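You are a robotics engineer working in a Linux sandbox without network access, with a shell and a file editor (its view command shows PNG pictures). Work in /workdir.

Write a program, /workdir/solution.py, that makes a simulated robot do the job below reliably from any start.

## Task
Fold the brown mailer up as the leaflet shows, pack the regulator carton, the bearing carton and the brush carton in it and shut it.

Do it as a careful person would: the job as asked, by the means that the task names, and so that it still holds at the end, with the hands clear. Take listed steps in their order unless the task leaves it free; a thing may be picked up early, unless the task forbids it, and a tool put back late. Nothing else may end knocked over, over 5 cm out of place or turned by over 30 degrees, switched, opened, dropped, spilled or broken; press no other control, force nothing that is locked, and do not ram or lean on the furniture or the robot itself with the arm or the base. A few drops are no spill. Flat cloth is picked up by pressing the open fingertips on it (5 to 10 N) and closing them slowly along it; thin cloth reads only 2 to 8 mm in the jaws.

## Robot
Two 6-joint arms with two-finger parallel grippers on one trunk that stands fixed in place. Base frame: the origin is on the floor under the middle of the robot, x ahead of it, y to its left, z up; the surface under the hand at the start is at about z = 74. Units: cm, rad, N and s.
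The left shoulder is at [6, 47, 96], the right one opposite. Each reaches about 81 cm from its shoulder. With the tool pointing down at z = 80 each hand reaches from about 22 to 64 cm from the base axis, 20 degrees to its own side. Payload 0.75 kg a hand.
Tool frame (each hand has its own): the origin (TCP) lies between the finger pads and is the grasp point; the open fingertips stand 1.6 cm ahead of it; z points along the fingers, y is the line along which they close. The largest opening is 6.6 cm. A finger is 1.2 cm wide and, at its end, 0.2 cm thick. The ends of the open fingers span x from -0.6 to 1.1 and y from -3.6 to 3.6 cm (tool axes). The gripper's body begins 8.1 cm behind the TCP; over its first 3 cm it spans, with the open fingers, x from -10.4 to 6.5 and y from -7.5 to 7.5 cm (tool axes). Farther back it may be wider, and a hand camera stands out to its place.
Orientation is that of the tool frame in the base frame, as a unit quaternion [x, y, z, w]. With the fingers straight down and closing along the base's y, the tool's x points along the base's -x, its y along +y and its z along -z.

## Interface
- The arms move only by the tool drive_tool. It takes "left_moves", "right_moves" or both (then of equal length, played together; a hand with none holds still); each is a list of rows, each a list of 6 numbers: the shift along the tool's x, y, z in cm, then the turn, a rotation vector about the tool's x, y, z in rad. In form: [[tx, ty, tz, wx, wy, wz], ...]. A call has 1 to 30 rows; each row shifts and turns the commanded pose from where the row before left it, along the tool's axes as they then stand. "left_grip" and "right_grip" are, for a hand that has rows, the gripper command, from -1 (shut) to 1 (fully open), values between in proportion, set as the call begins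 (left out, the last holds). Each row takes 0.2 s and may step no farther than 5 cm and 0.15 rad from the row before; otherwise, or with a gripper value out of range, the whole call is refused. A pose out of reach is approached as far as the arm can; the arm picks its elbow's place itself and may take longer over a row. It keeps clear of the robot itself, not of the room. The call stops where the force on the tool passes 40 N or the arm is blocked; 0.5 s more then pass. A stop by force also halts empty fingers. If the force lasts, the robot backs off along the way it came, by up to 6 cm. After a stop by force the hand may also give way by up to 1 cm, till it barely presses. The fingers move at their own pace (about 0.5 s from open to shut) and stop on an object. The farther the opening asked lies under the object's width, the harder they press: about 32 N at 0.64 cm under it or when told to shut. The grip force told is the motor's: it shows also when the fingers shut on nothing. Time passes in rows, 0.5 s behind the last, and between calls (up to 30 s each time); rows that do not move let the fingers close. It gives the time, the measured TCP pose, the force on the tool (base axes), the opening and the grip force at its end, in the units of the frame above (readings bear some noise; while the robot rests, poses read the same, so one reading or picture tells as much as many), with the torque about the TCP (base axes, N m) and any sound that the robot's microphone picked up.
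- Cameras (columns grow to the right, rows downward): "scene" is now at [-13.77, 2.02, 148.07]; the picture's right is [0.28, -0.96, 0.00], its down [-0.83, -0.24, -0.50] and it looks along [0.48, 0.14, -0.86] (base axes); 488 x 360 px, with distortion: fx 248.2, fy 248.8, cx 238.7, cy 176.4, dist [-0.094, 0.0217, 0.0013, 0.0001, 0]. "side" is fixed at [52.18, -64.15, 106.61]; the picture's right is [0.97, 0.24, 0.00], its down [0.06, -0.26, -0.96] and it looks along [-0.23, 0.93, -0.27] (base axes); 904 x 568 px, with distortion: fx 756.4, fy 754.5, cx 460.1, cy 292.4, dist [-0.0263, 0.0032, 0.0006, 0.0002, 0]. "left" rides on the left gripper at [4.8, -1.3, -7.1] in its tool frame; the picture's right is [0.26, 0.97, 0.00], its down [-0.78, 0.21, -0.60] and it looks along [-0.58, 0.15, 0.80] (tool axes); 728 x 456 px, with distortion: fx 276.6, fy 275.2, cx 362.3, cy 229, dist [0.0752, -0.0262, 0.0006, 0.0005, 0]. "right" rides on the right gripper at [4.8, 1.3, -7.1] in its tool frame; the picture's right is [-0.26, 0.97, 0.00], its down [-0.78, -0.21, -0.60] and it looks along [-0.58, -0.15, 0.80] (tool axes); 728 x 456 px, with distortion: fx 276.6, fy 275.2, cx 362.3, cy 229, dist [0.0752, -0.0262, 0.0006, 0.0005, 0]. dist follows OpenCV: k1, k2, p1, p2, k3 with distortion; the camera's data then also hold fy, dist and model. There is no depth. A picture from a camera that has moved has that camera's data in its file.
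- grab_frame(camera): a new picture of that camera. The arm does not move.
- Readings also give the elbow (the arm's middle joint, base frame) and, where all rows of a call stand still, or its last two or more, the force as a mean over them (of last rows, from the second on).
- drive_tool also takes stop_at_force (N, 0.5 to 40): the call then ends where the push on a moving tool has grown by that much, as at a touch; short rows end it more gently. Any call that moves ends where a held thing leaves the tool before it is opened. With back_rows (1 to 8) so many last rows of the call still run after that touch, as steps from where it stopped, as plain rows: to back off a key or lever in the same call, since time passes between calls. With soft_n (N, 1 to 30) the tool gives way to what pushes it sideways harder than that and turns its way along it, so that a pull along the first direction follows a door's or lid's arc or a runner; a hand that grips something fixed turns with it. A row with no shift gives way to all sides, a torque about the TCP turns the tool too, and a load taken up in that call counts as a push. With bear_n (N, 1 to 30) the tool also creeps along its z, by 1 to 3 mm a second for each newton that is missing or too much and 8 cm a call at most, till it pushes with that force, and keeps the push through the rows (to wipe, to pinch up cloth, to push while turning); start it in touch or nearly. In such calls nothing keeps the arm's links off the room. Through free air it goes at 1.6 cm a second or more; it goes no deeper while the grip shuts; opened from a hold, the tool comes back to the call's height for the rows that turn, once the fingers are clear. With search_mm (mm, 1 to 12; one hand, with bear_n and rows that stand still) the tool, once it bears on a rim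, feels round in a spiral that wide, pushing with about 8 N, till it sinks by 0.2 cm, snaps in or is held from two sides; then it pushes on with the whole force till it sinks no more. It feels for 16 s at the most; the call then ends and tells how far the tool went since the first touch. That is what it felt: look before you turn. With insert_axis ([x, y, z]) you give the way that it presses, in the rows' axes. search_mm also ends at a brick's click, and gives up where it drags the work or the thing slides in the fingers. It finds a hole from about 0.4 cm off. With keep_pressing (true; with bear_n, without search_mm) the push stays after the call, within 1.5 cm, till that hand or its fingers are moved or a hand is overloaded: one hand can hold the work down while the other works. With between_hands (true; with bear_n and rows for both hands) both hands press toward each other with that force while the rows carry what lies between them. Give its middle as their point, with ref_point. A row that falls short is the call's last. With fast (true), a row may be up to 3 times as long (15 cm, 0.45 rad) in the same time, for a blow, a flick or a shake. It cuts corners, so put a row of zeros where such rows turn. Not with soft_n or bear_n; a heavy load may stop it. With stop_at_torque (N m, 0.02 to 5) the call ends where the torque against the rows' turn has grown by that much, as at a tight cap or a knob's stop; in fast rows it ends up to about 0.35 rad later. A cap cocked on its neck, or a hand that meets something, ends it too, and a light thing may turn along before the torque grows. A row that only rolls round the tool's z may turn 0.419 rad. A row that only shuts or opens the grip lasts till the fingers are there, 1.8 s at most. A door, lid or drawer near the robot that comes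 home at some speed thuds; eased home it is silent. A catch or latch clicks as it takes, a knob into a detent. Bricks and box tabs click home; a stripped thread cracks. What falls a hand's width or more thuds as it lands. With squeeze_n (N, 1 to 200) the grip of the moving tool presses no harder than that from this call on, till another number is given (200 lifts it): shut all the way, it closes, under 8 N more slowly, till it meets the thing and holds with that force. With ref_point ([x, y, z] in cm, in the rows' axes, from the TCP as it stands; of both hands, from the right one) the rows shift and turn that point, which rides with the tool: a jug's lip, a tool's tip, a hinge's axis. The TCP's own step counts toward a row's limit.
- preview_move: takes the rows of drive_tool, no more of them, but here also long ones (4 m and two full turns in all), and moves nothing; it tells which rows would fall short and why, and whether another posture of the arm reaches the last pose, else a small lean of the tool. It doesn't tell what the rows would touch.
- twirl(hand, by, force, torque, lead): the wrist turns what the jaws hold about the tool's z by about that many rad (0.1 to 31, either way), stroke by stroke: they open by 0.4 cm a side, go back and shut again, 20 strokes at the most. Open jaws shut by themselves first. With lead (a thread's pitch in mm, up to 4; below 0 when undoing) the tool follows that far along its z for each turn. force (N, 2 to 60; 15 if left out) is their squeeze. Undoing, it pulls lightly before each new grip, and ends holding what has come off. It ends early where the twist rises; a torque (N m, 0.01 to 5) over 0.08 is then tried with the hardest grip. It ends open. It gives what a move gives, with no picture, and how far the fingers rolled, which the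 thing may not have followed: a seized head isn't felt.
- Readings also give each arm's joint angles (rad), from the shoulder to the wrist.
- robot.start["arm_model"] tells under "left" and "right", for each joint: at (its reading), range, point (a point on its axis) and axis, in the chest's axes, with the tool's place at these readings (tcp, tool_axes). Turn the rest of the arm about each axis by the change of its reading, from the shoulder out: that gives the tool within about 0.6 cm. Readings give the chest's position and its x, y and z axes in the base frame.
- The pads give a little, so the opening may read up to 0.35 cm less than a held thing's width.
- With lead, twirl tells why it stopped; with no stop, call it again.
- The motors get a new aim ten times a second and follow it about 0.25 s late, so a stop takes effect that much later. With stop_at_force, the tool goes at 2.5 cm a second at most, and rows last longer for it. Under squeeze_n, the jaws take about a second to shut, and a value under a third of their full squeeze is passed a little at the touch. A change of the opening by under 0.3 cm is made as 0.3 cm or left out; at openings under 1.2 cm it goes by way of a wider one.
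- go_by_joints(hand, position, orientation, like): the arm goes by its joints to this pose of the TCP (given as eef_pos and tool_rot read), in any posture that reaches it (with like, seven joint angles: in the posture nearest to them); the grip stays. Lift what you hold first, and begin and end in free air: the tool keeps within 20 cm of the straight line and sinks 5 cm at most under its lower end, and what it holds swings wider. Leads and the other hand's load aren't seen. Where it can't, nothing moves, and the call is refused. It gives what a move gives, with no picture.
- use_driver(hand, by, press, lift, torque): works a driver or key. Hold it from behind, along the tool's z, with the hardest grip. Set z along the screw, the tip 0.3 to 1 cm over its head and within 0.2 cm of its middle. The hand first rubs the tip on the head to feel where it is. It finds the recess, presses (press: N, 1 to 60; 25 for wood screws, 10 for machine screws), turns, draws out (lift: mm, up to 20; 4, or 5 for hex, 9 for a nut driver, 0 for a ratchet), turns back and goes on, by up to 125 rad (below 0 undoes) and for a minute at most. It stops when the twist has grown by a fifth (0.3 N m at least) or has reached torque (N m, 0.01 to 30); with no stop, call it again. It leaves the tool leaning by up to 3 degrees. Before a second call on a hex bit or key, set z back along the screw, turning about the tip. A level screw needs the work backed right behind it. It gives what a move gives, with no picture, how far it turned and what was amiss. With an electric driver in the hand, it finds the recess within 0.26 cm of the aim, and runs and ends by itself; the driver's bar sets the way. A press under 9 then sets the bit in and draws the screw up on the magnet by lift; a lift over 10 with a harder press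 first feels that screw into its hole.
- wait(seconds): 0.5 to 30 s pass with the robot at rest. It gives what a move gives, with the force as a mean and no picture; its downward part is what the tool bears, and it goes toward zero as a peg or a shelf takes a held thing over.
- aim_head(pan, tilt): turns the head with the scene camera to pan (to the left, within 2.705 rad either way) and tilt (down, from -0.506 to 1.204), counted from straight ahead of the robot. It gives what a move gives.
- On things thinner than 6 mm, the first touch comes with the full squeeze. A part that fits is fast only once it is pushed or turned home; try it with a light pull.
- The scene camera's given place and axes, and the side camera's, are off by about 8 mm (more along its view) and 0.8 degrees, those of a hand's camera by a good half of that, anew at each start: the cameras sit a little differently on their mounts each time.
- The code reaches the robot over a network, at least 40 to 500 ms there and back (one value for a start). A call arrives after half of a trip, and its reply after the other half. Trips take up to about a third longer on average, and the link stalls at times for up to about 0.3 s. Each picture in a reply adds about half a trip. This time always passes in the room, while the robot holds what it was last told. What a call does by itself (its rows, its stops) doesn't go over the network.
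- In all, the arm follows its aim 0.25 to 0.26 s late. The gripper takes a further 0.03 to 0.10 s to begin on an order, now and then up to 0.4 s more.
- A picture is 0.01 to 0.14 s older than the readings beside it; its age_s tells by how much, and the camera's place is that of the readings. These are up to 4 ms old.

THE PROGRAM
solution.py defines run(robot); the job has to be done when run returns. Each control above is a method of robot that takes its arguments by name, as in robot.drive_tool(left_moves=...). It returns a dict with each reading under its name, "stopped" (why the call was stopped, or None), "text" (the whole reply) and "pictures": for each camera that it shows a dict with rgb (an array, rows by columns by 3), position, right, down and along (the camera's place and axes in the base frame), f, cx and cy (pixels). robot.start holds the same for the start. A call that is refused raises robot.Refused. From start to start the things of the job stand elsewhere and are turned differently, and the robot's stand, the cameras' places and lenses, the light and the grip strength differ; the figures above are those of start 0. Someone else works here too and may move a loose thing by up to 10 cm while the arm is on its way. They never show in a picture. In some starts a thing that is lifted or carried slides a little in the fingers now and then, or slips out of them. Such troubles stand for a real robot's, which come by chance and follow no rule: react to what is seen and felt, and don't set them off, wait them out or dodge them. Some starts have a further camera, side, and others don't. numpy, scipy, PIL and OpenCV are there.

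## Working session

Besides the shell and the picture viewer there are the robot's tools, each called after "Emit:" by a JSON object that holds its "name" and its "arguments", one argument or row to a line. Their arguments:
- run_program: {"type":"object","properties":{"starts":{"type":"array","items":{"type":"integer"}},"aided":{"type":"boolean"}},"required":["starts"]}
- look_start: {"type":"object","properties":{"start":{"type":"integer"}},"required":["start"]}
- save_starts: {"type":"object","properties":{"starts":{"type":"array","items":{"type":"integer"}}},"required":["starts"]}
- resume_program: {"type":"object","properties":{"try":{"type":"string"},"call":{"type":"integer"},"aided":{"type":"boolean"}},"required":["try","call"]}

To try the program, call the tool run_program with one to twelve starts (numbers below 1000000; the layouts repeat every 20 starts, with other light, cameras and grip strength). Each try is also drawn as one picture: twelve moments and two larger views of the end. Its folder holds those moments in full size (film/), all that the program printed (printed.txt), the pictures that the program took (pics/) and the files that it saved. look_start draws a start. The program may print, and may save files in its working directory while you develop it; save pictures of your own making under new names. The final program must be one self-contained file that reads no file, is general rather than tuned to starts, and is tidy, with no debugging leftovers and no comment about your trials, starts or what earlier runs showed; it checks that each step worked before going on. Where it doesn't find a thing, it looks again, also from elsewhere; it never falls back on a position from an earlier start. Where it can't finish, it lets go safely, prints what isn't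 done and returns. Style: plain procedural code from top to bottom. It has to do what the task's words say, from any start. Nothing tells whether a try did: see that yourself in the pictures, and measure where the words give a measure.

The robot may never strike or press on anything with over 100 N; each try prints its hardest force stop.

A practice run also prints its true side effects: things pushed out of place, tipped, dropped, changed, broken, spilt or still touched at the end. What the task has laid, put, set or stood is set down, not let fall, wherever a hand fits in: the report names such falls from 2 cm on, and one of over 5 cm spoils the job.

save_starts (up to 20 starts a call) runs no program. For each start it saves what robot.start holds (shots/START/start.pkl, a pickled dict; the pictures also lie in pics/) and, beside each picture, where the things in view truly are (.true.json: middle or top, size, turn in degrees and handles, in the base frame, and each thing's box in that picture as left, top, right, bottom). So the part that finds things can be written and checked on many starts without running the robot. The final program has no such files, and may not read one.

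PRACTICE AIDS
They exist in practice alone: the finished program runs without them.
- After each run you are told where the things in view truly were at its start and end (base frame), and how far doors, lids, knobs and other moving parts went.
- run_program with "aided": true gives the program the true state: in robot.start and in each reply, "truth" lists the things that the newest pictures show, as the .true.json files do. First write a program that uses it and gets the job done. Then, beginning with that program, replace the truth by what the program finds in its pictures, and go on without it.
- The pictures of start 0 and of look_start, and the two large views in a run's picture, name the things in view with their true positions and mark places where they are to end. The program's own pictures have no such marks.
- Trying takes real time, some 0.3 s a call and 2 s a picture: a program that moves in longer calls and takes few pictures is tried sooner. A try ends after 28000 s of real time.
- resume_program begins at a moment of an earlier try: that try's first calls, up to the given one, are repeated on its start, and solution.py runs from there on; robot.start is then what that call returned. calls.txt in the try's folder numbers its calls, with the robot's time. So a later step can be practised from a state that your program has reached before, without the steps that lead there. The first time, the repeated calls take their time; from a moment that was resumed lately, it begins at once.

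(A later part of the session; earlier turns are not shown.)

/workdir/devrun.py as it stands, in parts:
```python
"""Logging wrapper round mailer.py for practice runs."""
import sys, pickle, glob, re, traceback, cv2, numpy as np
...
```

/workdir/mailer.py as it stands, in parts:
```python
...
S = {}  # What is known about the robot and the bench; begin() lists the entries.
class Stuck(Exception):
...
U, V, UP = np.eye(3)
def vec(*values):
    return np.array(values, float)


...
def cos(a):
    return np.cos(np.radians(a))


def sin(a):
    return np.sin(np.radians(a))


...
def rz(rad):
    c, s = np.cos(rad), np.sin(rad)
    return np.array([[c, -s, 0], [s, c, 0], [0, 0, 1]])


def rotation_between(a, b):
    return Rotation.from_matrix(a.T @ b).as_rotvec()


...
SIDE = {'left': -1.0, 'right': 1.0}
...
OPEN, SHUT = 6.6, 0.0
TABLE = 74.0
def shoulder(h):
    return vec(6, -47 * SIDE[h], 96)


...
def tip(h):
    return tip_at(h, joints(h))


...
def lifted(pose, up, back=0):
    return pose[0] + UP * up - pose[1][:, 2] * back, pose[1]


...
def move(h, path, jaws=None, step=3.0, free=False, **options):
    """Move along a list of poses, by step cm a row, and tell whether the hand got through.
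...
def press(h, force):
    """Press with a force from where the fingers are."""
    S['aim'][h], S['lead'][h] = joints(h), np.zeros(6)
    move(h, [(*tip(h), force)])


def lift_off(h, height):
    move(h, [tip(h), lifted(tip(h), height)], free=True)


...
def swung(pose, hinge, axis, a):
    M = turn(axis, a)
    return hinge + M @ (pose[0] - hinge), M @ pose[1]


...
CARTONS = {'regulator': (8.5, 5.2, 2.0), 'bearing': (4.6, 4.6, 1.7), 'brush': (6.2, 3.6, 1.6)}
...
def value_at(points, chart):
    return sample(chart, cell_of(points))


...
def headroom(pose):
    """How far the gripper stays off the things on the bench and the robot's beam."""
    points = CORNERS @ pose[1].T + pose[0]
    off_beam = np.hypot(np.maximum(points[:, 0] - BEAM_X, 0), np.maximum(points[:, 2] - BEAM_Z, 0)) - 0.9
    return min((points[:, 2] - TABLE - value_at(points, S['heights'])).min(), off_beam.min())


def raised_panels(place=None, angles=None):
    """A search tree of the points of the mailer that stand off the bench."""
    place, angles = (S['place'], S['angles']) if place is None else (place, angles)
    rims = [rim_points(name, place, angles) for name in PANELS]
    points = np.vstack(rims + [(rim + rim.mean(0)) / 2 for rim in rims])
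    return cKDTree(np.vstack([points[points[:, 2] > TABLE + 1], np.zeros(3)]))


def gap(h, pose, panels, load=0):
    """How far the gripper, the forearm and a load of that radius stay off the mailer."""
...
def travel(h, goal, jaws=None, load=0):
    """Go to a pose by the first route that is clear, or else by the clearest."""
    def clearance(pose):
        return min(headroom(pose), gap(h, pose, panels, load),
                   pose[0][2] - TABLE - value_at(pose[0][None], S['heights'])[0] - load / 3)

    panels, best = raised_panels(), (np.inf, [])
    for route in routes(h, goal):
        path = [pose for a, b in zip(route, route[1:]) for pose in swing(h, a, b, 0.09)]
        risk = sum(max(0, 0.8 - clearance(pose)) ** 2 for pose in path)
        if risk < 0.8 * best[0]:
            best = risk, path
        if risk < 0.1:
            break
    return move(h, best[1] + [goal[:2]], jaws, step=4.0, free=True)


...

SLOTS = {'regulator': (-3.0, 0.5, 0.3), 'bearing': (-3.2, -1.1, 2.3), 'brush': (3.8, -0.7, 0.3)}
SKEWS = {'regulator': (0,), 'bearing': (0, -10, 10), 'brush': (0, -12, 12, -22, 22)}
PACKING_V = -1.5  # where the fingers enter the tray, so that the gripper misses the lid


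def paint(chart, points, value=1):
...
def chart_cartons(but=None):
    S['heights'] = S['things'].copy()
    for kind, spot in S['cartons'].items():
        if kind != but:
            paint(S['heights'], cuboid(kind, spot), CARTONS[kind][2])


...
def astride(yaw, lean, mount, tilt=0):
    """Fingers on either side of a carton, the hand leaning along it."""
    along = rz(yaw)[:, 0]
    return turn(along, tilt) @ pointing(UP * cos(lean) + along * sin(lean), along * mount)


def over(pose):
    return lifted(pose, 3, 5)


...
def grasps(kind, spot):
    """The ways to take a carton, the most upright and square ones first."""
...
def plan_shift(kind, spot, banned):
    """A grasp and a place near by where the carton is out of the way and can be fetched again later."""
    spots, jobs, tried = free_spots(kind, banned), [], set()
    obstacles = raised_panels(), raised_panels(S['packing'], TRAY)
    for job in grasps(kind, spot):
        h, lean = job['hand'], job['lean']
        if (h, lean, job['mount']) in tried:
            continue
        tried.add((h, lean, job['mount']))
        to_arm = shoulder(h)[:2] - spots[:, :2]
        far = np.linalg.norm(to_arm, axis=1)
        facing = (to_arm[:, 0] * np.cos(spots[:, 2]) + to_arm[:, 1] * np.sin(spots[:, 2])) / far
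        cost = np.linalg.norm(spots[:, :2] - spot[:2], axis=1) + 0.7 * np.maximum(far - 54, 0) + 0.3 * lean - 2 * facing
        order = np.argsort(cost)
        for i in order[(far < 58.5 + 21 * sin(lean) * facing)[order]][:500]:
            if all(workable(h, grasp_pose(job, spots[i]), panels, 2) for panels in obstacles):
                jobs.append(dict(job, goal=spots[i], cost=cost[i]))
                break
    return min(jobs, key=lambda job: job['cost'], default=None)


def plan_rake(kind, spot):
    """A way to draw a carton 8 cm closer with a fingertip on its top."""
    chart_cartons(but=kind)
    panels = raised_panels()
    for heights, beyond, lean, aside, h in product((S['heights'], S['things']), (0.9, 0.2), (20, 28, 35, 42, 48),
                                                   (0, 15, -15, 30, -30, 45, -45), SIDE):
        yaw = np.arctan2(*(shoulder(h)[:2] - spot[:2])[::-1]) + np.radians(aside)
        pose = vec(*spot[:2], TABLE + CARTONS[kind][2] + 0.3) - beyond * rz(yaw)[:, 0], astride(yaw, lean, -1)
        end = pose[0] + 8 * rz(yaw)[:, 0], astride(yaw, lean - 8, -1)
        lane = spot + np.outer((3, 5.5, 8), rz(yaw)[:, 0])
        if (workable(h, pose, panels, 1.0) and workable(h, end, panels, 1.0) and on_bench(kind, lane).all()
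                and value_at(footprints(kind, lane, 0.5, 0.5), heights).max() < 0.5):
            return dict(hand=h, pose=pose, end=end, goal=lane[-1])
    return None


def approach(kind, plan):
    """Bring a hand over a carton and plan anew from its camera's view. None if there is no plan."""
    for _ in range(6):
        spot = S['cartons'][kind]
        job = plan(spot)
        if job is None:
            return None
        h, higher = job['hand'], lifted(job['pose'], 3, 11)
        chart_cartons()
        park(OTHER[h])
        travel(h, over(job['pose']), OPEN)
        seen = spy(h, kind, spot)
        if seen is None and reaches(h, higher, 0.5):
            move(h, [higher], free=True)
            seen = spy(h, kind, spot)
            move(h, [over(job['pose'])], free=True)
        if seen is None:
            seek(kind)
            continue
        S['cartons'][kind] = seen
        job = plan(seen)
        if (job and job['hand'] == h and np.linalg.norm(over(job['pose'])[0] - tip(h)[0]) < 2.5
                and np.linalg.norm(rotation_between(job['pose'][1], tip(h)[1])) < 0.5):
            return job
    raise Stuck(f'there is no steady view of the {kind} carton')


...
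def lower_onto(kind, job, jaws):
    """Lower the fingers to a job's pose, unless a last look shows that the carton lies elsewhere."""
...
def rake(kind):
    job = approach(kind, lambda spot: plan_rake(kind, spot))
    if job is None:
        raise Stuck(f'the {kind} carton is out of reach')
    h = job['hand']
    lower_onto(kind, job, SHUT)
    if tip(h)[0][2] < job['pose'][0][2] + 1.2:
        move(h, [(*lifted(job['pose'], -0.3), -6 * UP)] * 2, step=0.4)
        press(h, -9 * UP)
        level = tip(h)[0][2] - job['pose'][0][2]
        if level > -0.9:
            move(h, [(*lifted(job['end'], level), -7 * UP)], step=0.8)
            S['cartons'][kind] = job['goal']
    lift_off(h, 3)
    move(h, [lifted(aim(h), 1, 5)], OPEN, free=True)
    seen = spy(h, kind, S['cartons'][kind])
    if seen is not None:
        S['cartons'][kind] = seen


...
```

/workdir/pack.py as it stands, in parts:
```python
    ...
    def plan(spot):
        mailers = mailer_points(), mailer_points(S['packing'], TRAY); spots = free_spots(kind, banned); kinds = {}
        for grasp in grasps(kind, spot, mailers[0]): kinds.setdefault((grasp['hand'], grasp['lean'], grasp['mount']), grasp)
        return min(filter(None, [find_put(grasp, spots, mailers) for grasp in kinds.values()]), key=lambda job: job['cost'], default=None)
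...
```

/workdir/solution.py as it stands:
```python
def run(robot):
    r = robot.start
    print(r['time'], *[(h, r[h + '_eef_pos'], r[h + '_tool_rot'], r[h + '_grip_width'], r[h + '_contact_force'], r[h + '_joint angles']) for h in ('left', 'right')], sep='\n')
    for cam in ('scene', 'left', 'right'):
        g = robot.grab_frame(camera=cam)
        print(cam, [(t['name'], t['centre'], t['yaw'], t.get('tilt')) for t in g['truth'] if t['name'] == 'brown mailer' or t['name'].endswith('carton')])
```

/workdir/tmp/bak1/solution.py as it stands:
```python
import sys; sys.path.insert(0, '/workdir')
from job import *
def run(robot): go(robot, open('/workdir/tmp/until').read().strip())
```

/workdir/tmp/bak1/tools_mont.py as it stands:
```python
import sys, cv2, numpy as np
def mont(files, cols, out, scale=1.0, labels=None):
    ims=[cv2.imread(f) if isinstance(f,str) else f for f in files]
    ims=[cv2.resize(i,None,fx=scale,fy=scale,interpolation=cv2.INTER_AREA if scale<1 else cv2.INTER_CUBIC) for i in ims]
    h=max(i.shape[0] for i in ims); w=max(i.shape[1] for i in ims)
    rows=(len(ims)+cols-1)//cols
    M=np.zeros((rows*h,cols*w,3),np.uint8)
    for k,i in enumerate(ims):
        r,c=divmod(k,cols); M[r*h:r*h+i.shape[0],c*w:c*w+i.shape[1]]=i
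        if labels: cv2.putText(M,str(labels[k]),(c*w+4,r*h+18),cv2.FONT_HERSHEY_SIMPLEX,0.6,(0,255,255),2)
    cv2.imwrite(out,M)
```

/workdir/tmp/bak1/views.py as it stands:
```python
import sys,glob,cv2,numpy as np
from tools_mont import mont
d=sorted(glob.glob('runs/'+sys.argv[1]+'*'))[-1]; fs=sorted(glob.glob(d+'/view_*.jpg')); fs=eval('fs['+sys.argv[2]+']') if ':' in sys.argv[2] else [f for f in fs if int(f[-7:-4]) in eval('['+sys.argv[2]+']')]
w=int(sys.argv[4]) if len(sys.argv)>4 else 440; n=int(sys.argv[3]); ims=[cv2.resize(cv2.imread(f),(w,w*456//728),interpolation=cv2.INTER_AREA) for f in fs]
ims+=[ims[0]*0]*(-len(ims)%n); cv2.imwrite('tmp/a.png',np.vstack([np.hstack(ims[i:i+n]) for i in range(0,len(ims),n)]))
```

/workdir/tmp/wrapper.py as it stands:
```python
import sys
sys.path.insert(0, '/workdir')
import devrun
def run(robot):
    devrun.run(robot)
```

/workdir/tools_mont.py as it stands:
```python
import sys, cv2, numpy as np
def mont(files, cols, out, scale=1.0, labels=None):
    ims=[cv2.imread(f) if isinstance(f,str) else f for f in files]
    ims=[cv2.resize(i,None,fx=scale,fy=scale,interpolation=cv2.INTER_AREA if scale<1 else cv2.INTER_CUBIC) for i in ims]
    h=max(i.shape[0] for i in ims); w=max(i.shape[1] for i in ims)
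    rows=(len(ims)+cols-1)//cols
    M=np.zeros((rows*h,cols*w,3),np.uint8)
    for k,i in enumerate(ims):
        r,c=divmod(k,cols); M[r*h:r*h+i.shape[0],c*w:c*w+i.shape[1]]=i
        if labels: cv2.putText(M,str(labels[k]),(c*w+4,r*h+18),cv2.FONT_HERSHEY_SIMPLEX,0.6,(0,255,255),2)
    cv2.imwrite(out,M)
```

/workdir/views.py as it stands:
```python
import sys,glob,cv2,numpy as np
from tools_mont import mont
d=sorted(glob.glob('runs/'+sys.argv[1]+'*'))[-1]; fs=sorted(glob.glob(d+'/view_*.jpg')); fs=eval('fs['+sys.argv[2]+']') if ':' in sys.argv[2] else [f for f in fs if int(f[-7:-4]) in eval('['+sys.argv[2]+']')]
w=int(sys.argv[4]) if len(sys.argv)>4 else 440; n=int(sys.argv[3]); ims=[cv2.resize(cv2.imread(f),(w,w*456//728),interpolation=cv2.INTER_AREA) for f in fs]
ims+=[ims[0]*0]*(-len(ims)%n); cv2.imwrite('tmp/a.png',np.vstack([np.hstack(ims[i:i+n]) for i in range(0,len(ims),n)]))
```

```bash
cd /workdir && cat tmp/route.py && python - <<'EOF'
import re
s = open('mailer.py').read()
def rep(a, b):
    global s
    assert s.count(a) == 1, (s.count(a), a)
    s = s.replace(a, b)
rep('''    def clearance(pose):
        return min(headroom(pose), gap(h, pose, panels, load),
                   pose[0][2] - TABLE - value_at(pose[0][None], S['heights'])[0] - load / 3)

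''', '''    def risk_at(pose):
        off_mailer = gap(h, pose, panels, load)
        off_bench = min(headroom(pose), pose[0][2] - TABLE - value_at(pose[0][None], S['heights'])[0] - load / 3)
        return max(0, 0.8 - min(off_mailer, off_bench)) ** 2 + 0.03 * max(0, 3 - off_mailer) ** 2

''')
rep('''        risk = sum(max(0, 0.8 - clearance(pose)) ** 2 for pose in path)
''', '''        risk = sum(map(risk_at, path))
''')
rep('''SLOTS = {'regulator': (-3.0, 0.5, 0.3), 'bearing': (-3.2, -1.1, 2.3), 'brush': (3.8, -0.7, 0.3)}
''', '''SLOTS = {'regulator': (-2.7, 0.5, 0.3), 'bearing': (-3.4, -1.1, 2.3), 'brush': (3.6, -0.7, 0.3)}
''')
rep('''PACKING_V = -1.5  # where the fingers enter the tray, so that the gripper misses the lid
''', '''PACKING_V = -1.5  # where the fingers enter the tray, so that the gripper misses the lid
UNDERREACH = 0.45  # how far short of its aim a hand comes down in the tray
''')
rep('''            h, lean = job['hand'], job['lean']
            S['place'] = S['place_for'][h]
''', '''            h, lean = job['hand'], job['lean']
            S['place'], u = S['place_for'][h], SLOTS[kind][0] - SIDE[h] * UNDERREACH
''')
rep('''    """A way to draw a carton 8 cm closer with a fingertip on its top."""
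    chart_cartons(but=kind)
    panels = raised_panels()
    for heights, beyond, lean, aside, h in product((S['heights'], S['things']), (0.9, 0.2), (20, 28, 35, 42, 48),
                                                   (0, 15, -15, 30, -30, 45, -45), SIDE):
        yaw = np.arctan2(*(shoulder(h)[:2] - spot[:2])[::-1]) + np.radians(aside)
        pose = vec(*spot[:2], TABLE + CARTONS[kind][2] + 0.3) - beyond * rz(yaw)[:, 0], astride(yaw, lean, -1)
        end = pose[0] + 8 * rz(yaw)[:, 0], astride(yaw, lean - 8, -1)
        lane = spot + np.outer((3, 5.5, 8), rz(yaw)[:, 0])
''', '''    """A way to draw a carton 8 cm closer, with the sloping edge of the shut fingers hooked over its far edge."""
    def hook(edge, R, depth):
        return edge - R @ vec(0.6 + depth * sin(24), 0, -depth * cos(24)), R

    chart_cartons(but=kind)
    panels, size = raised_panels(), vec(*CARTONS[kind])
    for heights, depth, lean, aside, h in product((S['heights'], S['things']), (1.3, 0.5, -0.5),
                                                  (20, 28, 35, 42, 48, 54), (0, 15, -15, 30, -30, 45, -45), SIDE):
        yaw = np.arctan2(*(shoulder(h)[:2] - spot[:2])[::-1]) + np.radians(aside)
        pull = rz(yaw)[:, 0]
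        edge = vec(*spot[:2], TABLE + size[2] + 0.3) - pull / abs(2 * pull @ rz(spot[2]) / size).max()
        pose, end = hook(edge, astride(yaw, lean, -1), depth), hook(edge + 8 * pull, astride(yaw, lean - 8, -1), depth)
        lane = spot + np.outer((3, 5.5, 8), pull)
''')
rep('''    for _ in range(6):
        spot = S['cartons'][kind]
        job = plan(spot)
''', '''    for attempt in range(6):
        spot = S['cartons'][kind]
        job = plan(spot)
''')
rep('''        job = plan(seen)
        if (job and job['hand'] == h and np.linalg.norm(over(job['pose'])[0] - tip(h)[0]) < 2.5
                and np.linalg.norm(rotation_between(job['pose'][1], tip(h)[1])) < 0.5):
            return job
''', '''        fresh = plan(seen)
        if (fresh and fresh['hand'] == h and np.linalg.norm(over(fresh['pose'])[0] - tip(h)[0]) < 2.5
                and np.linalg.norm(rotation_between(fresh['pose'][1], tip(h)[1])) < 0.5):
            return fresh
        if np.linalg.norm((seen - spot) * (1, 1, 8)) < 0.5 + 0.4 * attempt:  # the first plan still holds
            p, R = swung(job['pose'], spot, UP, np.degrees(seen[2] - spot[2]))
            return dict(job, pose=(p + (seen - spot) * (1, 1, 0), R))
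''')
rep('''    lower_onto(kind, job, SHUT)
    if tip(h)[0][2] < job['pose'][0][2] + 1.2:
        move(h, [(*lifted(job['pose'], -0.3), -6 * UP)] * 2, step=0.4)
        press(h, -9 * UP)
        level = tip(h)[0][2] - job['pose'][0][2]
        if level > -0.9:
            move(h, [(*lifted(job['end'], level), -7 * UP)], step=0.8)
            S['cartons'][kind] = job['goal']
    lift_off(h, 3)
''', '''    lower_onto(kind, job, SHUT)
    if tip(h)[0][2] < job['pose'][0][2] + 1.2:
        move(h, [(*lifted(job['pose'], -0.3), -5 * UP)] * 2, step=0.4)
        move(h, [(*lifted(job['end'], tip(h)[0][2] - job['pose'][0][2]), -5 * UP)], step=0.8)
        S['cartons'][kind] = job['goal']
    lift_off(h, 3)
''')
open('mailer.py', 'w').write(s)
EOF
awk 'length>120' mailer.py; python tmp/route.py; grep -n "MARK 14\|MARK 12" runs/071_start14/log.txt | cut -c1-100
```

```text
import sys, pickle, glob, numpy as np
sys.path.insert(0,'/workdir')
import mailer as M
from mailer import *
np.set_printoptions(precision=1,suppress=True,linewidth=200)
s,d=pickle.load(open('runs/076_start100/mk_12.pkl','rb')); S.update(s)
print(S['place'],S['cartons'],{k:round(v) for k,v in S['angles'].items() if k in ('back','lid','tuck')})
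h='right'
for dx in ((0,0,0),(0.3,0,0),(-0.3,0,0),(0,0.3,0),(0,-0.3,0),(0,0,0.03),(0,0,-0.03)):
    spot=S['cartons']['regulator']+dx
    job=next(grasps('regulator',spot)); goal=over(job['pose']); chart_cartons(); panels=raised_panels()
    print(dx,{k:job[k] for k in ('hand','lean','mount','tilt')},'q',solve(h,goal).round(2))
    best=(np.inf,)
    for i,route in enumerate(routes(h,goal)):
        path=[pose for a,b in zip(route,route[1:]) for pose in swing(h,a,b,0.09)]
        g=np.array([gap(h,p,panels) for p in path]); hr=np.array([headroom(p) for p in path]); c=np.minimum(g,hr)
        risk=(np.maximum(0,0.8-c)**2).sum()
        if risk<0.8*best[0]: best=(risk,i,len(path),g.min(),hr.min()); bp=path; bg=g
        if risk<0.1: break
    print('   ',np.round(best,2))
    if dx==(0,0,0): print(bg)
[33.6  2.1 -1.6] {'regulator': array([53. , -8. , -1.6]), 'bearing': array([62.4, 19.7,  5.6]), 'brush': array([57.4,  5. ,  3.8])} {'back': 88, 'lid': 3, 'tuck': 15}
(0, 0, 0) {'hand': 'right', 'lean': 12, 'mount': 1, 'tilt': 0} q [0.6 0.9 0.9 0.2 1.2 2.1]
    [ 0.   0.  39.   0.9 12.3]
[8.1 7.6 7.2 6.8 6.4 6.1 5.8 5.5 5.1 4.3 3.5 2.8 2.1 1.5 1.1 0.9 0.9 1.2 1.7 2.3 3.  3.8 4.5 4.6 4.7 4.8 4.9 5.  5.2 5.3 5.4 5.5 5.7 5.9 6.1 6.2 6.2 6.3 6.5]
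(0.3, 0, 0) {'hand': 'right', 'lean': 12, 'mount': 1, 'tilt': 0} q [0.6 0.9 0.8 0.2 1.3 2.1]
    [ 0.   0.  39.   0.9 12.3]
(-0.3, 0, 0) {'hand': 'right', 'lean': 12, 'mount': 1, 'tilt': 0} q [0.6 0.9 0.9 0.2 1.2 2.1]
    [ 0.   0.  39.   0.8 12.3]
(0, 0.3, 0) {'hand': 'right', 'lean': 12, 'mount': 1, 'tilt': 0} q [0.6 0.9 0.9 0.2 1.3 2.1]
    [ 0.   0.  39.   0.9 12.3]
(0, -0.3, 0) {'hand': 'right', 'lean': 12, 'mount': 1, 'tilt': 0} q [0.6 0.9 0.9 0.2 1.2 2.1]
    [ 0.   0.  39.   0.9 12.3]
(0, 0, 0.03) {'hand': 'right', 'lean': 12, 'mount': 1, 'tilt': 0} q [0.6 0.9 0.8 0.2 1.3 2.1]
    [ 0.   0.  39.   0.9 12.3]
(0, 0, -0.03) {'hand': 'right', 'lean': 12, 'mount': 1, 'tilt': 0} q [0.6 0.9 0.9 0.2 1.2 2.1]
    [ 0.   0.  40.   0.8 12.3]
342:MARK 12 bring the tray to the packing place | call 328 t 744.3 @33.5,1.5,74.1 -90/0 rfe=90 riw=9
396:MARK 14 pack the bearing carton | call 380 t 852.3 @33.5,1.5,74.1 -90/0 rfe=90 riw=99 rwt=80 low
```

```bash
cd /workdir && cat > tmp/route2.py <<'EOF'
import sys, pickle, glob, time, numpy as np
sys.path.insert(0,'/workdir')
import mailer as M
from mailer import *
np.set_printoptions(precision=1,suppress=True,linewidth=200)
def fake(h, path, jaws=None, **k):
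    panels = raised_panels(); g = np.array([gap(h, p, panels) for p in path]); hr = np.array([headroom(p) for p in path])
    print('     n', len(path), 'gap %.1f' % g.min(), 'end %.1f' % g[-1], 'start %.1f' % g[0], 'head %.1f' % hr.min(), end=' ')
M.move = fake
for f in sorted(glob.glob('runs/07[0136]*/mk_12.pkl')):
    s,d=pickle.load(open(f,'rb')); S.clear(); S.update(s); print(f)
    for kind, spot in S['cartons'].items():
        job = next(grasps(kind, spot), None) or plan_rake(kind, spot)
        if job is None: print('  NONE', kind); continue
        chart_cartons(); t = time.time(); travel(job['hand'], over(job['pose'])); print(kind, job['hand'], job.get('lean', 'RAKE'), '%.1fs' % (time.time() - t))
EOF
python tmp/route2.py 2>&1 | cut -c1-120
```

```text
runs/070_start0/mk_12.pkl
     n 43 gap 2.5 end 6.7 start 8.5 head 11.6 regulator right 12 0.0s
     n 19 gap 2.4 end 5.3 start 5.7 head 13.1 bearing left 12 0.0s
     n 23 gap 5.4 end 7.5 start 7.8 head 11.3 brush left RAKE 0.0s
runs/070_start21/mk_12.pkl
     n 20 gap 2.2 end 2.6 start 7.5 head 11.2 regulator left 22 0.0s
     n 23 gap 5.2 end 6.2 start 8.1 head 11.6 bearing right 0 0.0s
     n 19 gap 2.4 end 14.1 start 5.9 head 9.7 brush left 12 0.0s
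runs/070_start3/mk_12.pkl
     n 19 gap 1.9 end 4.9 start 8.2 head 11.6 regulator right 0 0.0s
     n 22 gap 4.5 end 5.1 start 8.4 head 11.3 bearing right 30 0.0s
     n 49 gap 2.3 end 12.5 start 7.4 head 9.1 brush left 38 0.0s
runs/070_start5/mk_12.pkl
     n 46 gap 3.0 end 3.0 start 9.3 head 9.9 regulator right 22 0.0s
     n 18 gap 2.7 end 11.6 start 6.1 head 13.3 bearing left 0 0.0s
     n 28 gap 3.5 end 5.5 start 7.8 head 10.7 brush left 30 0.0s
runs/070_start6/mk_12.pkl
     n 27 gap 3.8 end 9.2 start 8.2 head 13.4 regulator right 0 0.0s
     n 23 gap 3.8 end 4.3 start 8.8 head 9.9 bearing right 22 0.0s
     n 56 gap 2.5 end 2.5 start 7.7 head 12.4 brush left 22 0.1s
runs/070_start8/mk_12.pkl
     n 22 gap 4.8 end 8.2 start 8.3 head 11.7 regulator right 0 0.0s
     n 22 gap 2.5 end 13.3 start 7.4 head 11.5 bearing left 12 0.0s
     n 33 gap 4.6 end 4.6 start 7.7 head 9.9 brush left RAKE 0.0s
runs/071_start10/mk_12.pkl
     n 15 gap 8.6 end 13.0 start 8.6 head 10.2 regulator right 0 0.0s
     n 17 gap 4.4 end 17.5 start 6.9 head 13.2 bearing right 12 0.0s
     n 9 gap 7.8 end 11.1 start 7.8 head 13.0 brush right 0 0.0s
runs/071_start13/mk_12.pkl
     n 40 gap 8.8 end 16.4 start 8.8 head 8.6 regulator right 0 0.0s
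     n 15 gap 7.3 end 13.2 start 7.9 head 12.5 bearing right 0 0.0s
     n 22 gap 2.1 end 8.0 start 8.4 head 11.8 brush right 0 0.0s
runs/071_start14/mk_12.pkl
     n 23 gap 4.4 end 7.7 start 7.9 head 12.2 regulator right 0 0.0s
     n 34 gap 5.0 end 5.0 start 7.9 head 11.3 bearing left 30 0.0s
     n 20 gap 2.9 end 9.6 start 7.3 head 10.4 brush right RAKE 0.0s
runs/071_start17/mk_12.pkl
     n 31 gap 3.8 end 9.5 start 8.3 head 12.2 regulator right 0 0.0s
     n 14 gap 2.6 end 14.3 start 5.7 head 6.0 bearing left 38 0.0s
     n 56 gap 2.3 end 2.3 start 7.8 head 12.4 brush left 22 0.1s
runs/071_start18/mk_12.pkl
     n 14 gap 4.0 end 5.2 start 7.3 head 12.5 regulator right 0 0.0s
     n 22 gap 1.8 end 2.8 start 7.6 head 12.3 bearing left 22 0.0s
     n 16 gap 2.4 end 2.9 start 5.5 head 13.3 brush left 12 0.0s
runs/071_start7/mk_12.pkl
     n 47 gap 3.9 end 3.9 start 8.7 head 10.8 regulator right 12 0.0s
     n 15 gap 3.7 end 4.7 start 7.7 head 13.3 bearing right 0 0.0s
     n 29 gap 3.5 end 3.5 start 7.7 head 10.2 brush left 38 0.0s
runs/073_start20/mk_12.pkl
     n 44 gap 2.4 end 6.8 start 8.2 head 11.8 regulator right 12 0.0s
     n 30 gap 2.1 end 9.1 start 6.6 head 12.3 bearing left 22 0.0s
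     n 23 gap 5.0 end 7.2 start 7.8 head 11.3 brush left RAKE 0.0s
runs/073_start22/mk_12.pkl
     n 24 gap 3.3 end 3.5 start 8.9 head 14.0 regulator right 0 0.0s
     n 20 gap 2.7 end 2.7 start 7.5 head 11.5 bearing left 30 0.0s
     n 46 gap 3.5 end 3.8 start 7.7 head 10.9 brush left 30 0.1s
runs/073_start31/mk_12.pkl
     n 14 gap 6.5 end 7.0 start 8.1 head 12.5 regulator right 0 0.0s
     n 27 gap 4.6 end 5.5 start 8.9 head 11.3 bearing right 30 0.0s
     n 17 gap 2.5 end 4.7 start 5.5 head 13.3 brush left 12 0.0s
runs/073_start32/mk_12.pkl
     n 14 gap 5.1 end 11.0 start 7.6 head 12.6 regulator right 0 0.0s
     n 11 gap 3.6 end 3.8 start 7.5 head 13.8 bearing right 0 0.0s
     n 39 gap 1.6 end 1.6 start 7.7 head 9.2 brush left 45 0.0s
runs/073_start35/mk_12.pkl
     n 7 gap 9.4 end 11.6 start 9.4 head 5.9 regulator right 0 0.0s
     n 8 gap 8.0 end 10.7 start 8.0 head 12.4 bearing right 0 0.0s
     n 27 gap 2.1 end 7.3 start 8.2 head 11.8 brush right 0 0.0s
runs/073_start36/mk_12.pkl
     n 18 gap 4.9 end 6.3 start 8.1 head 12.3 regulator right 0 0.0s
     n 23 gap 2.5 end 12.3 start 7.6 head 12.0 bearing left 12 0.0s
     n 34 gap 2.8 end 2.8 start 8.8 head 9.2 brush right 45 0.0s
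runs/073_start39/mk_12.pkl
     n 12 gap 1.9 end 14.9 start 6.2 head 10.0 regulator right RAKE 0.0s
     n 42 gap 2.6 end 8.4 start 8.3 head 12.1 bearing right 0 0.0s
     n 38 gap 3.2 end 11.9 start 8.5 head 11.8 brush right 22 0.0s
runs/076_start100/mk_12.pkl
     n 44 gap 2.5 end 6.5 start 8.6 head 11.8 regulator right 12 0.0s
     n 18 gap 3.1 end 8.8 start 5.8 head 12.6 bearing left 12 0.0s
     n 23 gap 5.1 end 7.2 start 7.7 head 11.3 brush left RAKE 0.0s
runs/076_start101/mk_12.pkl
     n 50 gap 3.7 end 4.7 start 7.9 head 11.5 regulator left 30 0.1s
     n 23 gap 4.8 end 6.0 start 7.6 head 12.0 bearing right 0 0.0s
     n 18 gap 2.5 end 13.3 start 6.0 head 10.2 brush left 12 0.0s
```

```bash
cd /workdir && sed -i 's/+ 0.03 \* max(0, 3 - off_mailer)/+ 0.06 * max(0, 3 - off_mailer)/' mailer.py && python tmp/route2.py 2>&1 | awk '/gap/{print $4}' | sort -n | head -8 | tr '\n' ' '; sed 's/devrun.run(robot)/devrun.run(robot, until=15)/' tmp/wrapper.py > solution.py; python dry2.py 0 runs/076_start100/mk_14.pkl 15
```

```text
1.6 1.9 2.2 2.3 2.3 2.4 2.4 2.4    14 put<pack lb:lid=0.6 lb:tuck=-0.1
   14 pack<<lambda> lb:lid=0.6 lb:tuck=-0.1
time 64 calls 27 pics 6
```

Emit:
{"name": "resume_program", "arguments": {
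  "try": "runs/076_start100",
  "call": 472,
  "aided": true
}}

```text
start 100: the program ran to its end; ended at 1081 s after 35 calls; force stops 0; side effects: none; picture: runs/083_start100/film.png
truly, at the start (base frame, cm): brown mailer middle [28.9, 13.6, 74.1], turned -48.0 degrees; regulator carton middle [49.3, -6.3, 75.0], turned 87.0 degrees; brown mailer inside top [29.2, 13.8, 74.3], turned -48.0 degrees; bearing carton middle [58.9, 16.7, 74.8], turned 136.0 degrees; brush carton middle [57.7, 5.0, 74.8], turned -144.0 degrees; brown mailer left lid wing middle [35.5, 33.3, 74.1], turned to 0.0 degrees (shut 90.0, open 0.0); brown mailer lid middle [42.4, 25.6, 74.1], turned to -0.0 degrees (shut 90.0, open 0.0); brown mailer tuck flap middle [48.7, 31.4, 74.1], turned to -0.0 degrees (shut 90.0, open 0.0); brown mailer left back ear middle [28.2, 27.8, 74.1], turned to 0.0 degrees (shut 90.0, open 0.0); mailer leaflet middle [61.8, 38.0, 87.3], turned -51.0 degrees; brown mailer back wall middle [35.7, 19.7, 74.1], turned to -0.0 degrees (shut 90.0, open 0.0); brown mailer right front ear middle [29.6, -0.6, 74.1], turned to -0.0 degrees (shut 90.0, open 0.0); brown mailer right lid wing middle [49.2, 18.0, 74.1], turned to 0.0 degrees (shut 90.0, open 0.0); brown mailer left outer wall middle [20.7, 22.7, 74.1], turned to -0.0 degrees (shut 90.0, open 0.0); brown mailer right wall top middle [39.7, 1.6, 74.1], turned to 0.0 degrees (shut 90.0, open 0.0); brown mailer right outer wall middle [37.2, 4.4, 74.1], turned to -0.0 degrees (shut 90.0, open 0.0)
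truly, at the end (base frame, cm): brown mailer middle [33.9, 1.7, 74.1], turned -89.0 degrees; regulator carton middle [33.7, 4.4, 75.3], turned 0.0 degrees; brown mailer inside top [34.3, 1.7, 74.3], turned -89.0 degrees; bearing carton middle [32.7, 6.0, 77.1], turned -2.0 degrees; brush carton middle [32.9, -1.5, 75.1], turned -2.0 degrees; brown mailer left lid wing middle [39.5, 12.0, 86.5], turned to -1.0 degrees (shut 90.0, open 0.0); brown mailer left wall top middle [33.8, 10.2, 81.1], turned to 79.9 degrees (shut 90.0, open 0.0); brown mailer left outer wall middle [33.8, 10.5, 77.6], turned to 89.7 degrees (shut 90.0, open 0.0); brown mailer left front ear middle [30.6, 10.2, 77.5], turned to 89.5 degrees (shut 90.0, open 0.0); brown mailer left inner wall middle [33.8, 9.8, 77.8], turned to 99.4 degrees (shut 90.0, open 0.0); brown mailer left back ear middle [36.9, 10.2, 77.5], turned to 89.5 degrees (shut 90.0, open 0.0); brown mailer tuck flap middle [39.1, 1.8, 95.1], turned to 10.0 degrees (shut 90.0, open 0.0); brown mailer lid middle [39.6, 1.8, 86.5], turned to 0.4 degrees (shut 90.0, open 0.0); brown mailer front wall middle [28.2, 1.6, 77.6], turned to 89.7 degrees (shut 90.0, open 0.0); brown mailer back wall middle [39.6, 1.8, 77.6], turned to 89.4 degrees (shut 90.0, open 0.0); brown mailer right lid wing middle [39.8, -8.5, 86.5], turned to 0.1 degrees (shut 90.0, open 0.0)
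truly, parts that move: brown mailer left lid wing turns from 90 (shut) to 0 (open) degrees: 0 at the start, -1.4 to 1.1 on the way, -1 at the end; brown mailer lid turns from 90 (shut) to 0 (open) degrees: -0 at the start, -0 to 10.8 on the way, 0.4 at the end; brown mailer tuck flap turns from 90 (shut) to 0 (open) degrees: -0 at the start, -13.5 to 83.8 on the way, 10 at the end; brown mailer left back ear turns from 90 (shut) to 0 (open) degrees: 0 at the start, -64.2 to 169.5 on the way, 89.5 at the end; brown mailer back wall turns from 90 (shut) to 0 (open) degrees: -0 at the start, -0.1 to 159.7 on the way, 89.4 at the end; brown mailer right front ear turns from 90 (shut) to 0 (open) degrees: -0 at the start, -19.8 to 152.9 on the way, 89.5 at the end; brown mailer right lid wing turns from 90 (shut) to 0 (open) degrees: 0 at the start, 0 to 0.4 on the way, 0.1 at the end; brown mailer left outer wall turns from 90 (shut) to 0 (open) degrees: -0 at the start, -0.7 to 90.4 on the way, 89.7 at the end
```

```bash
cd /workdir; cut -c1-200 runs/083_start100/log.txt
```

```text
resumed /workdir/runs/076_start100/mk_14.pkl
473 travel:819 l [-2.4 24.2 8.2] e [-0. -0.2 -0.5] F [-5 -4 1] w 6.54 
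 view 56 approach:1073 left brush 0.54 [57.59 5.02 216.14] true ([57.7, 5.0, 74.8], -144.0)
475 lower_onto:1099 l [-0.7 26.7 5.] e [-0.1 -0.1 -0.1] F [-6 -7 2] w 0.0 
476 lower_onto:1099 l [-0.5 27. 3.6] e [0. 0.2 0.] F [-5 -6 2] w 0.0 
 view 57 lower_onto:1100 left brush 0.38 [57.58 5.03 216.24] true ([57.7, 5.0, 74.8], -144.0)
478 lower_onto:1104 l [-0.4 27.2 3.] e [0.2 0.4 0.5] F [0 1 1] w 0.0 
479 lower_onto:1104 l [-0.4 27. 1.8] e [0.1 0.2 0.3] F [1 2 1] w 0.0 
480 rake:1152 l [-0.5 26.9 1.3] e [-0. 0.1 0.1] F [0 1 8] w 0.0 
481 rake:1153 l [-5.5 20.7 1.2] e [0.1 0.1 0.] F [6 8 6] w 0.0 bru[51.7, 10.0, 74.8]-146/0 
482 rake:1155 l [-5.9 20.1 3.] e [-0.4 -0.6 -1.2] F [4 5 -2] w 0.0 bru[51.3, 10.2, 74.8]-146/0 
483 rake:1156 l [-7.2 18.7 9.3] e [-0.2 -0.2 -0.3] F [4 4 -1] w 6.61 
 view 58 rake:1157 left brush 0.46 [51.14 10.28 214.2] true ([51.3, 10.2, 74.8], -146.0)
485 travel:819 l [-8.3 18.5 9.2] e [0.2 0.1 0.6] F [-5 -8 -1] w 6.61 
 view 59 approach:1073 left brush 0.79 [51.22 10.22 213.57] true ([51.3, 10.2, 74.8], -146.0)
 pick brush hand=left lean=0 mount=-1 tilt=0 None
487 lower_onto:1099 l [-8.4 18.5 4.2] e [-0. 0.1 0.] F [1 2 1] w 5.81 
488 lower_onto:1099 l [-8.5 18.3 2.3] e [-0.2 -0.1 -0.3] F [-3 -3 2] w 5.81 
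 view 60 lower_onto:1100 left brush 0.71 [51.24 10.22 213.76] true ([51.3, 10.2, 74.8], -146.0)
490 lower_onto:1104 l [-8.3 18.6 1.8] e [0.1 0.2 0.2] F [0 0 1] w 5.81 
491 lower_onto:1104 l [-8.3 18.6 0.8] e [0.1 0.1 0.2] F [1 0 1] w 5.81 
492 pick:1112 l [-8.2 18.6 0.7] e [0.1 0. -0.1] F [-5 -6 0] w 3.5 
493 pick:1114 l [-8.5 18.3 4.7] e [-0.1 -0.2 -0.6] F [-1 0 -1] w 3.5 bru[51.1, 10.3, 78.8]-147/1 
495 travel:819 l [-18.7 -3.1 5.3] e [0.3 -0.1 0.4] F [3 3 -1] w 3.5 bru[31.5, 21.0, 79.5]0/8 
496 put:1126 l [3.8 -1.4 8.4] e [-0.2 0.1 -0.1] F [-4 -4 -1] w 3.5 bru[33.2, -1.5, 82.6]0/6 
497 put:1131 l [4.1 -1.2 7.2] e [0. 0.3 -0.1] F [0 0 1] w 3.5 bru[33.3, -1.8, 81.4]0/7 
498 put:1131 l [4.2 -1.5 4.7] e [0.2 -0. 0.1] F [1 1 1] w 3.5 bru[33.0, -1.9, 78.9]0/8 
499 put:1131 l [4.1 -1.6 2.7] e [0. -0.1 -0.] F [0 0 0] w 3.5 bru[33.0, -1.8, 76.8]0/7 
500 put:1131 l [4. -1.6 1.7] e [-0. -0.1 -0.1] F [-1 0 1] w 3.5 bru[33.0, -1.7, 75.8]0/7 
501 put:1131 l [4.1 -1.6 1.2] e [0.1 -0.1 0.1] F [-2 0 9] w 3.5 bru[33.0, -1.8, 75.3]0/7 
502 put:1139 l [3.7 -1.5 2.5] e [-0.4 0. -0.7] F [-1 0 -2] w 4.22 bea[32.7, 6.0, 77.1]-2/0 
503 put:1141 l [3.8 -1.5 8.] e [-0.2 0. -0.5] F [-1 0 -3] w 4.22 
 view 61 in tray brush 3.67 
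505 pack:1252 l [-18.8 -2.7 5.] e [0.2 0.3 0.1] F [1 1 2] w 4.22 
506 glance:866 l [-20.9 -2.8 15.] e [0.1 -0.3 -0.] F [2 3 -2] w 6.61 
 view 62 glance:868 left wrong=0.7 [33.43 2.28 -90.35] lid=3.3 err [-0.47 0.58 -1.35] 
MARK 15 pack the brush carton | call 507 t 1080.7 @33.9,1.7,74.1 -89/0 tf=10 lbe=90 bw=89 rfe=90 low=90 rwt=80 row=90 lwt=80 liw=99 lfe=90 rbe=90 riw=99 fw=90 
```

```bash
cd /workdir && python - <<'EOF'
import pickle
for f in ('runs/076_start100/mk_14.pkl', 'runs/083_start100/mk_15.pkl'):
    s, d = pickle.load(open(f, 'rb'))
    print([(k, d['T'][k]['centre'], d['T'][k]['yaw']) for k in ('', 'regulator carton', 'bearing carton', 'brush carton')], d['prev']['bearing carton'])
EOF
grep -n "put:\|in tray" runs/076_start100/log.txt | tail -24 | cut -c1-170; python views.py 083_start100 "61" 1 900
```

```text
[('', [33.9, 1.7, 74.1], -89.0), ('regulator carton', [33.8, 3.9, 75.3], 3.0), ('bearing carton', [32.7, 5.6, 77.1], 1.0), ('brush carton', [57.7, 5.0, 74.8], -144.0)] [32.7, 5.6, 77.1]
[('', [33.9, 1.7, 74.1], -89.0), ('regulator carton', [33.7, 4.4, 75.3], 0.0), ('bearing carton', [32.7, 6.0, 77.1], -2.0), ('brush carton', [32.9, -1.5, 75.1], -2.0)] [32.7, 6.0, 77.1]
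47:45 put:1122 r [33.6 2. 0.9] e [-0. -0.4 -0.4] F [-2 -8 1] w 5.13 reg[52.9, -8.1, 75.3]89/1 
48:46 put:1122 r [33.6 2.7 0.7] e [-0.1 0.3 0.2] F [0 -2 1] w 5.13 
49:47 put:1130 r [33.7 2.2 2.] e [0.1 -0.2 -0.7] F [0 -1 -2] w 5.81 
50:48 put:1132 r [33.8 2.5 4.8] e [0.1 0.1 -0.5] F [-1 -1 -2] w 5.81 
441:433 put:1117 r [-2.8 -1.4 9.6] e [0.2 0.1 -0.2] F [5 -4 -1] w 5.13 reg[34.1, 4.1, 83.7]2/13 
442:434 put:1122 r [-3.1 -1.4 8.7] e [-0.1 0.1 0.1] F [-1 0 1] w 5.13 reg[34.0, 4.4, 82.8]2/13 
443:435 put:1122 r [-3.1 -1.6 6.] e [-0.1 -0.1 -0.] F [-2 1 1] w 5.13 reg[33.8, 4.4, 80.1]2/14 
444:436 put:1122 r [-3. -1.6 4.] e [-0. -0.1 -0.] F [-2 0 0] w 5.13 reg[33.8, 4.3, 78.0]2/14 
445:437 put:1122 r [-3. -1.6 3.1] e [-0. -0.1 -0.1] F [-1 1 0] w 5.13 reg[33.8, 4.3, 77.1]2/14 
446:438 put:1122 r [-3. -1.6 2.4] e [-0. -0.1 0.] F [0 0 2] w 5.13 reg[33.8, 4.3, 76.5]2/14 
447:439 put:1124 r [-3. -1.6 2.4] e [-0. -0.1 -0.] F [0 -1 3] w 5.17 
448:440 put:1127 r [-2.8 -1.7 0.9] e [0.2 -0.2 -0.3] F [4 -2 7] w 5.24 reg[33.8, 4.1, 75.4]2/3 
449:441 put:1130 r [-2.8 -1.4 2.8] e [0.2 0.1 -0.5] F [-1 -1 -2] w 5.78 
450:442 put:1132 r [-2.8 -1.3 9.4] e [0.2 0.2 -0.5] F [0 0 -2] w 5.78 
451: view 49 in tray regulator 17.74 
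470:461 put:1117 l [-3.3 -1.4 8.7] e [-0.1 0.1 -0.2] F [-1 -1 1] w 4.52 bea[32.7, 5.4, 82.8]-1/14 
471:462 put:1122 l [-3.2 -1.4 7.7] e [0. 0.1 0.1] F [0 0 1] w 4.52 bea[32.8, 5.2, 81.9]-1/14 
472:463 put:1122 l [-3.2 -1.4 5.1] e [0. 0.1 0.] F [1 0 1] w 4.52 bea[32.8, 5.2, 79.3]-1/14 
473:464 put:1122 l [-3.2 -1.4 4.2] e [-0. 0.1 0.1] F [1 -1 2] w 4.52 bea[32.7, 5.3, 78.4]-1/14 
474:465 put:1122 l [-3.3 -1.5 3.6] e [-0.1 -0. 0.2] F [-1 -1 8] w 4.52 bea[32.6, 5.4, 77.8]-1/14 
475:466 put:1124 l [-3.4 -1.4 3.2] e [-0.2 0.1 -0.2] F [-4 -2 3] w 4.56 
476:467 put:1130 l [-3.4 -1.5 4.6] e [-0.2 0. -0.6] F [0 0 -3] w 5.17 bea[32.7, 5.6, 77.1]1/0 
477:468 put:1132 l [-3.3 -1.6 8.4] e [-0.1 -0.1 -0.5] F [0 -1 -3] w 5.17 
478: view 54 in tray bearing 10.02 
```

View /workdir/tmp/a.png

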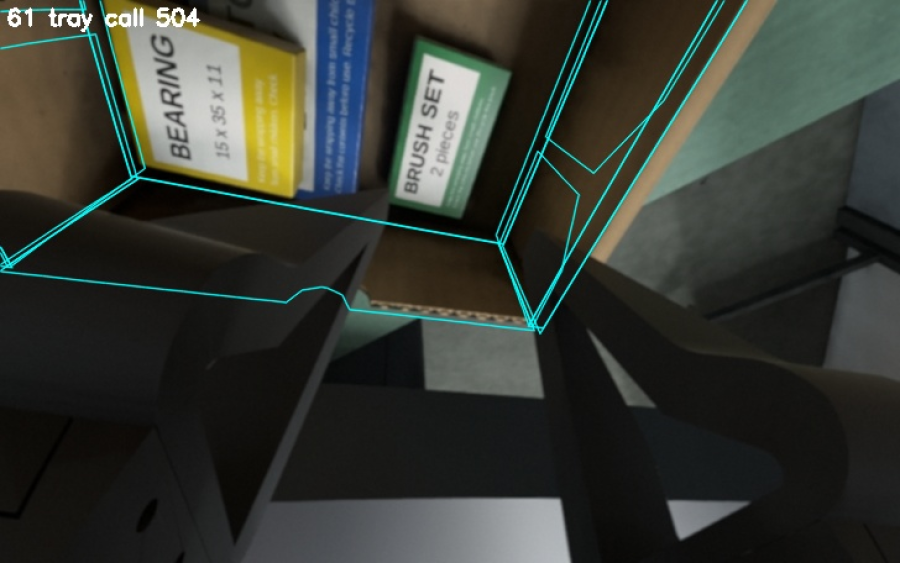

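```bash
cd /workdir && python views.py 083_start100 "56,57,58,59" 2 600; grep -h "view.*\(approach\|lower_onto\|rake\)" runs/07[0136]*/log.txt | awk '{print $5, $6}' | sort -k2 -n | head -30 | tr '\n' ';'
```

```text
brush -1.0;regulator -1.0;regulator -1.0;regulator -1.0;regulator -1.0;regulator -1.0;regulator -1.0;regulator -1.0;regulator -1.0;regulator -1.0;regulator -1.0;regulator -1.0;regulator -1.0;regulator -1.0;regulator -1.0;regulator -1.0;regulator 0.05;regulator 0.17;regulator 0.22;brush 0.36;brush 0.37;brush 0.37;regulator 0.37;brush 0.41;brush 0.42;regulator 0.43;regulator 0.43;brush 0.44;brush 0.45;regulator 0.45;
```

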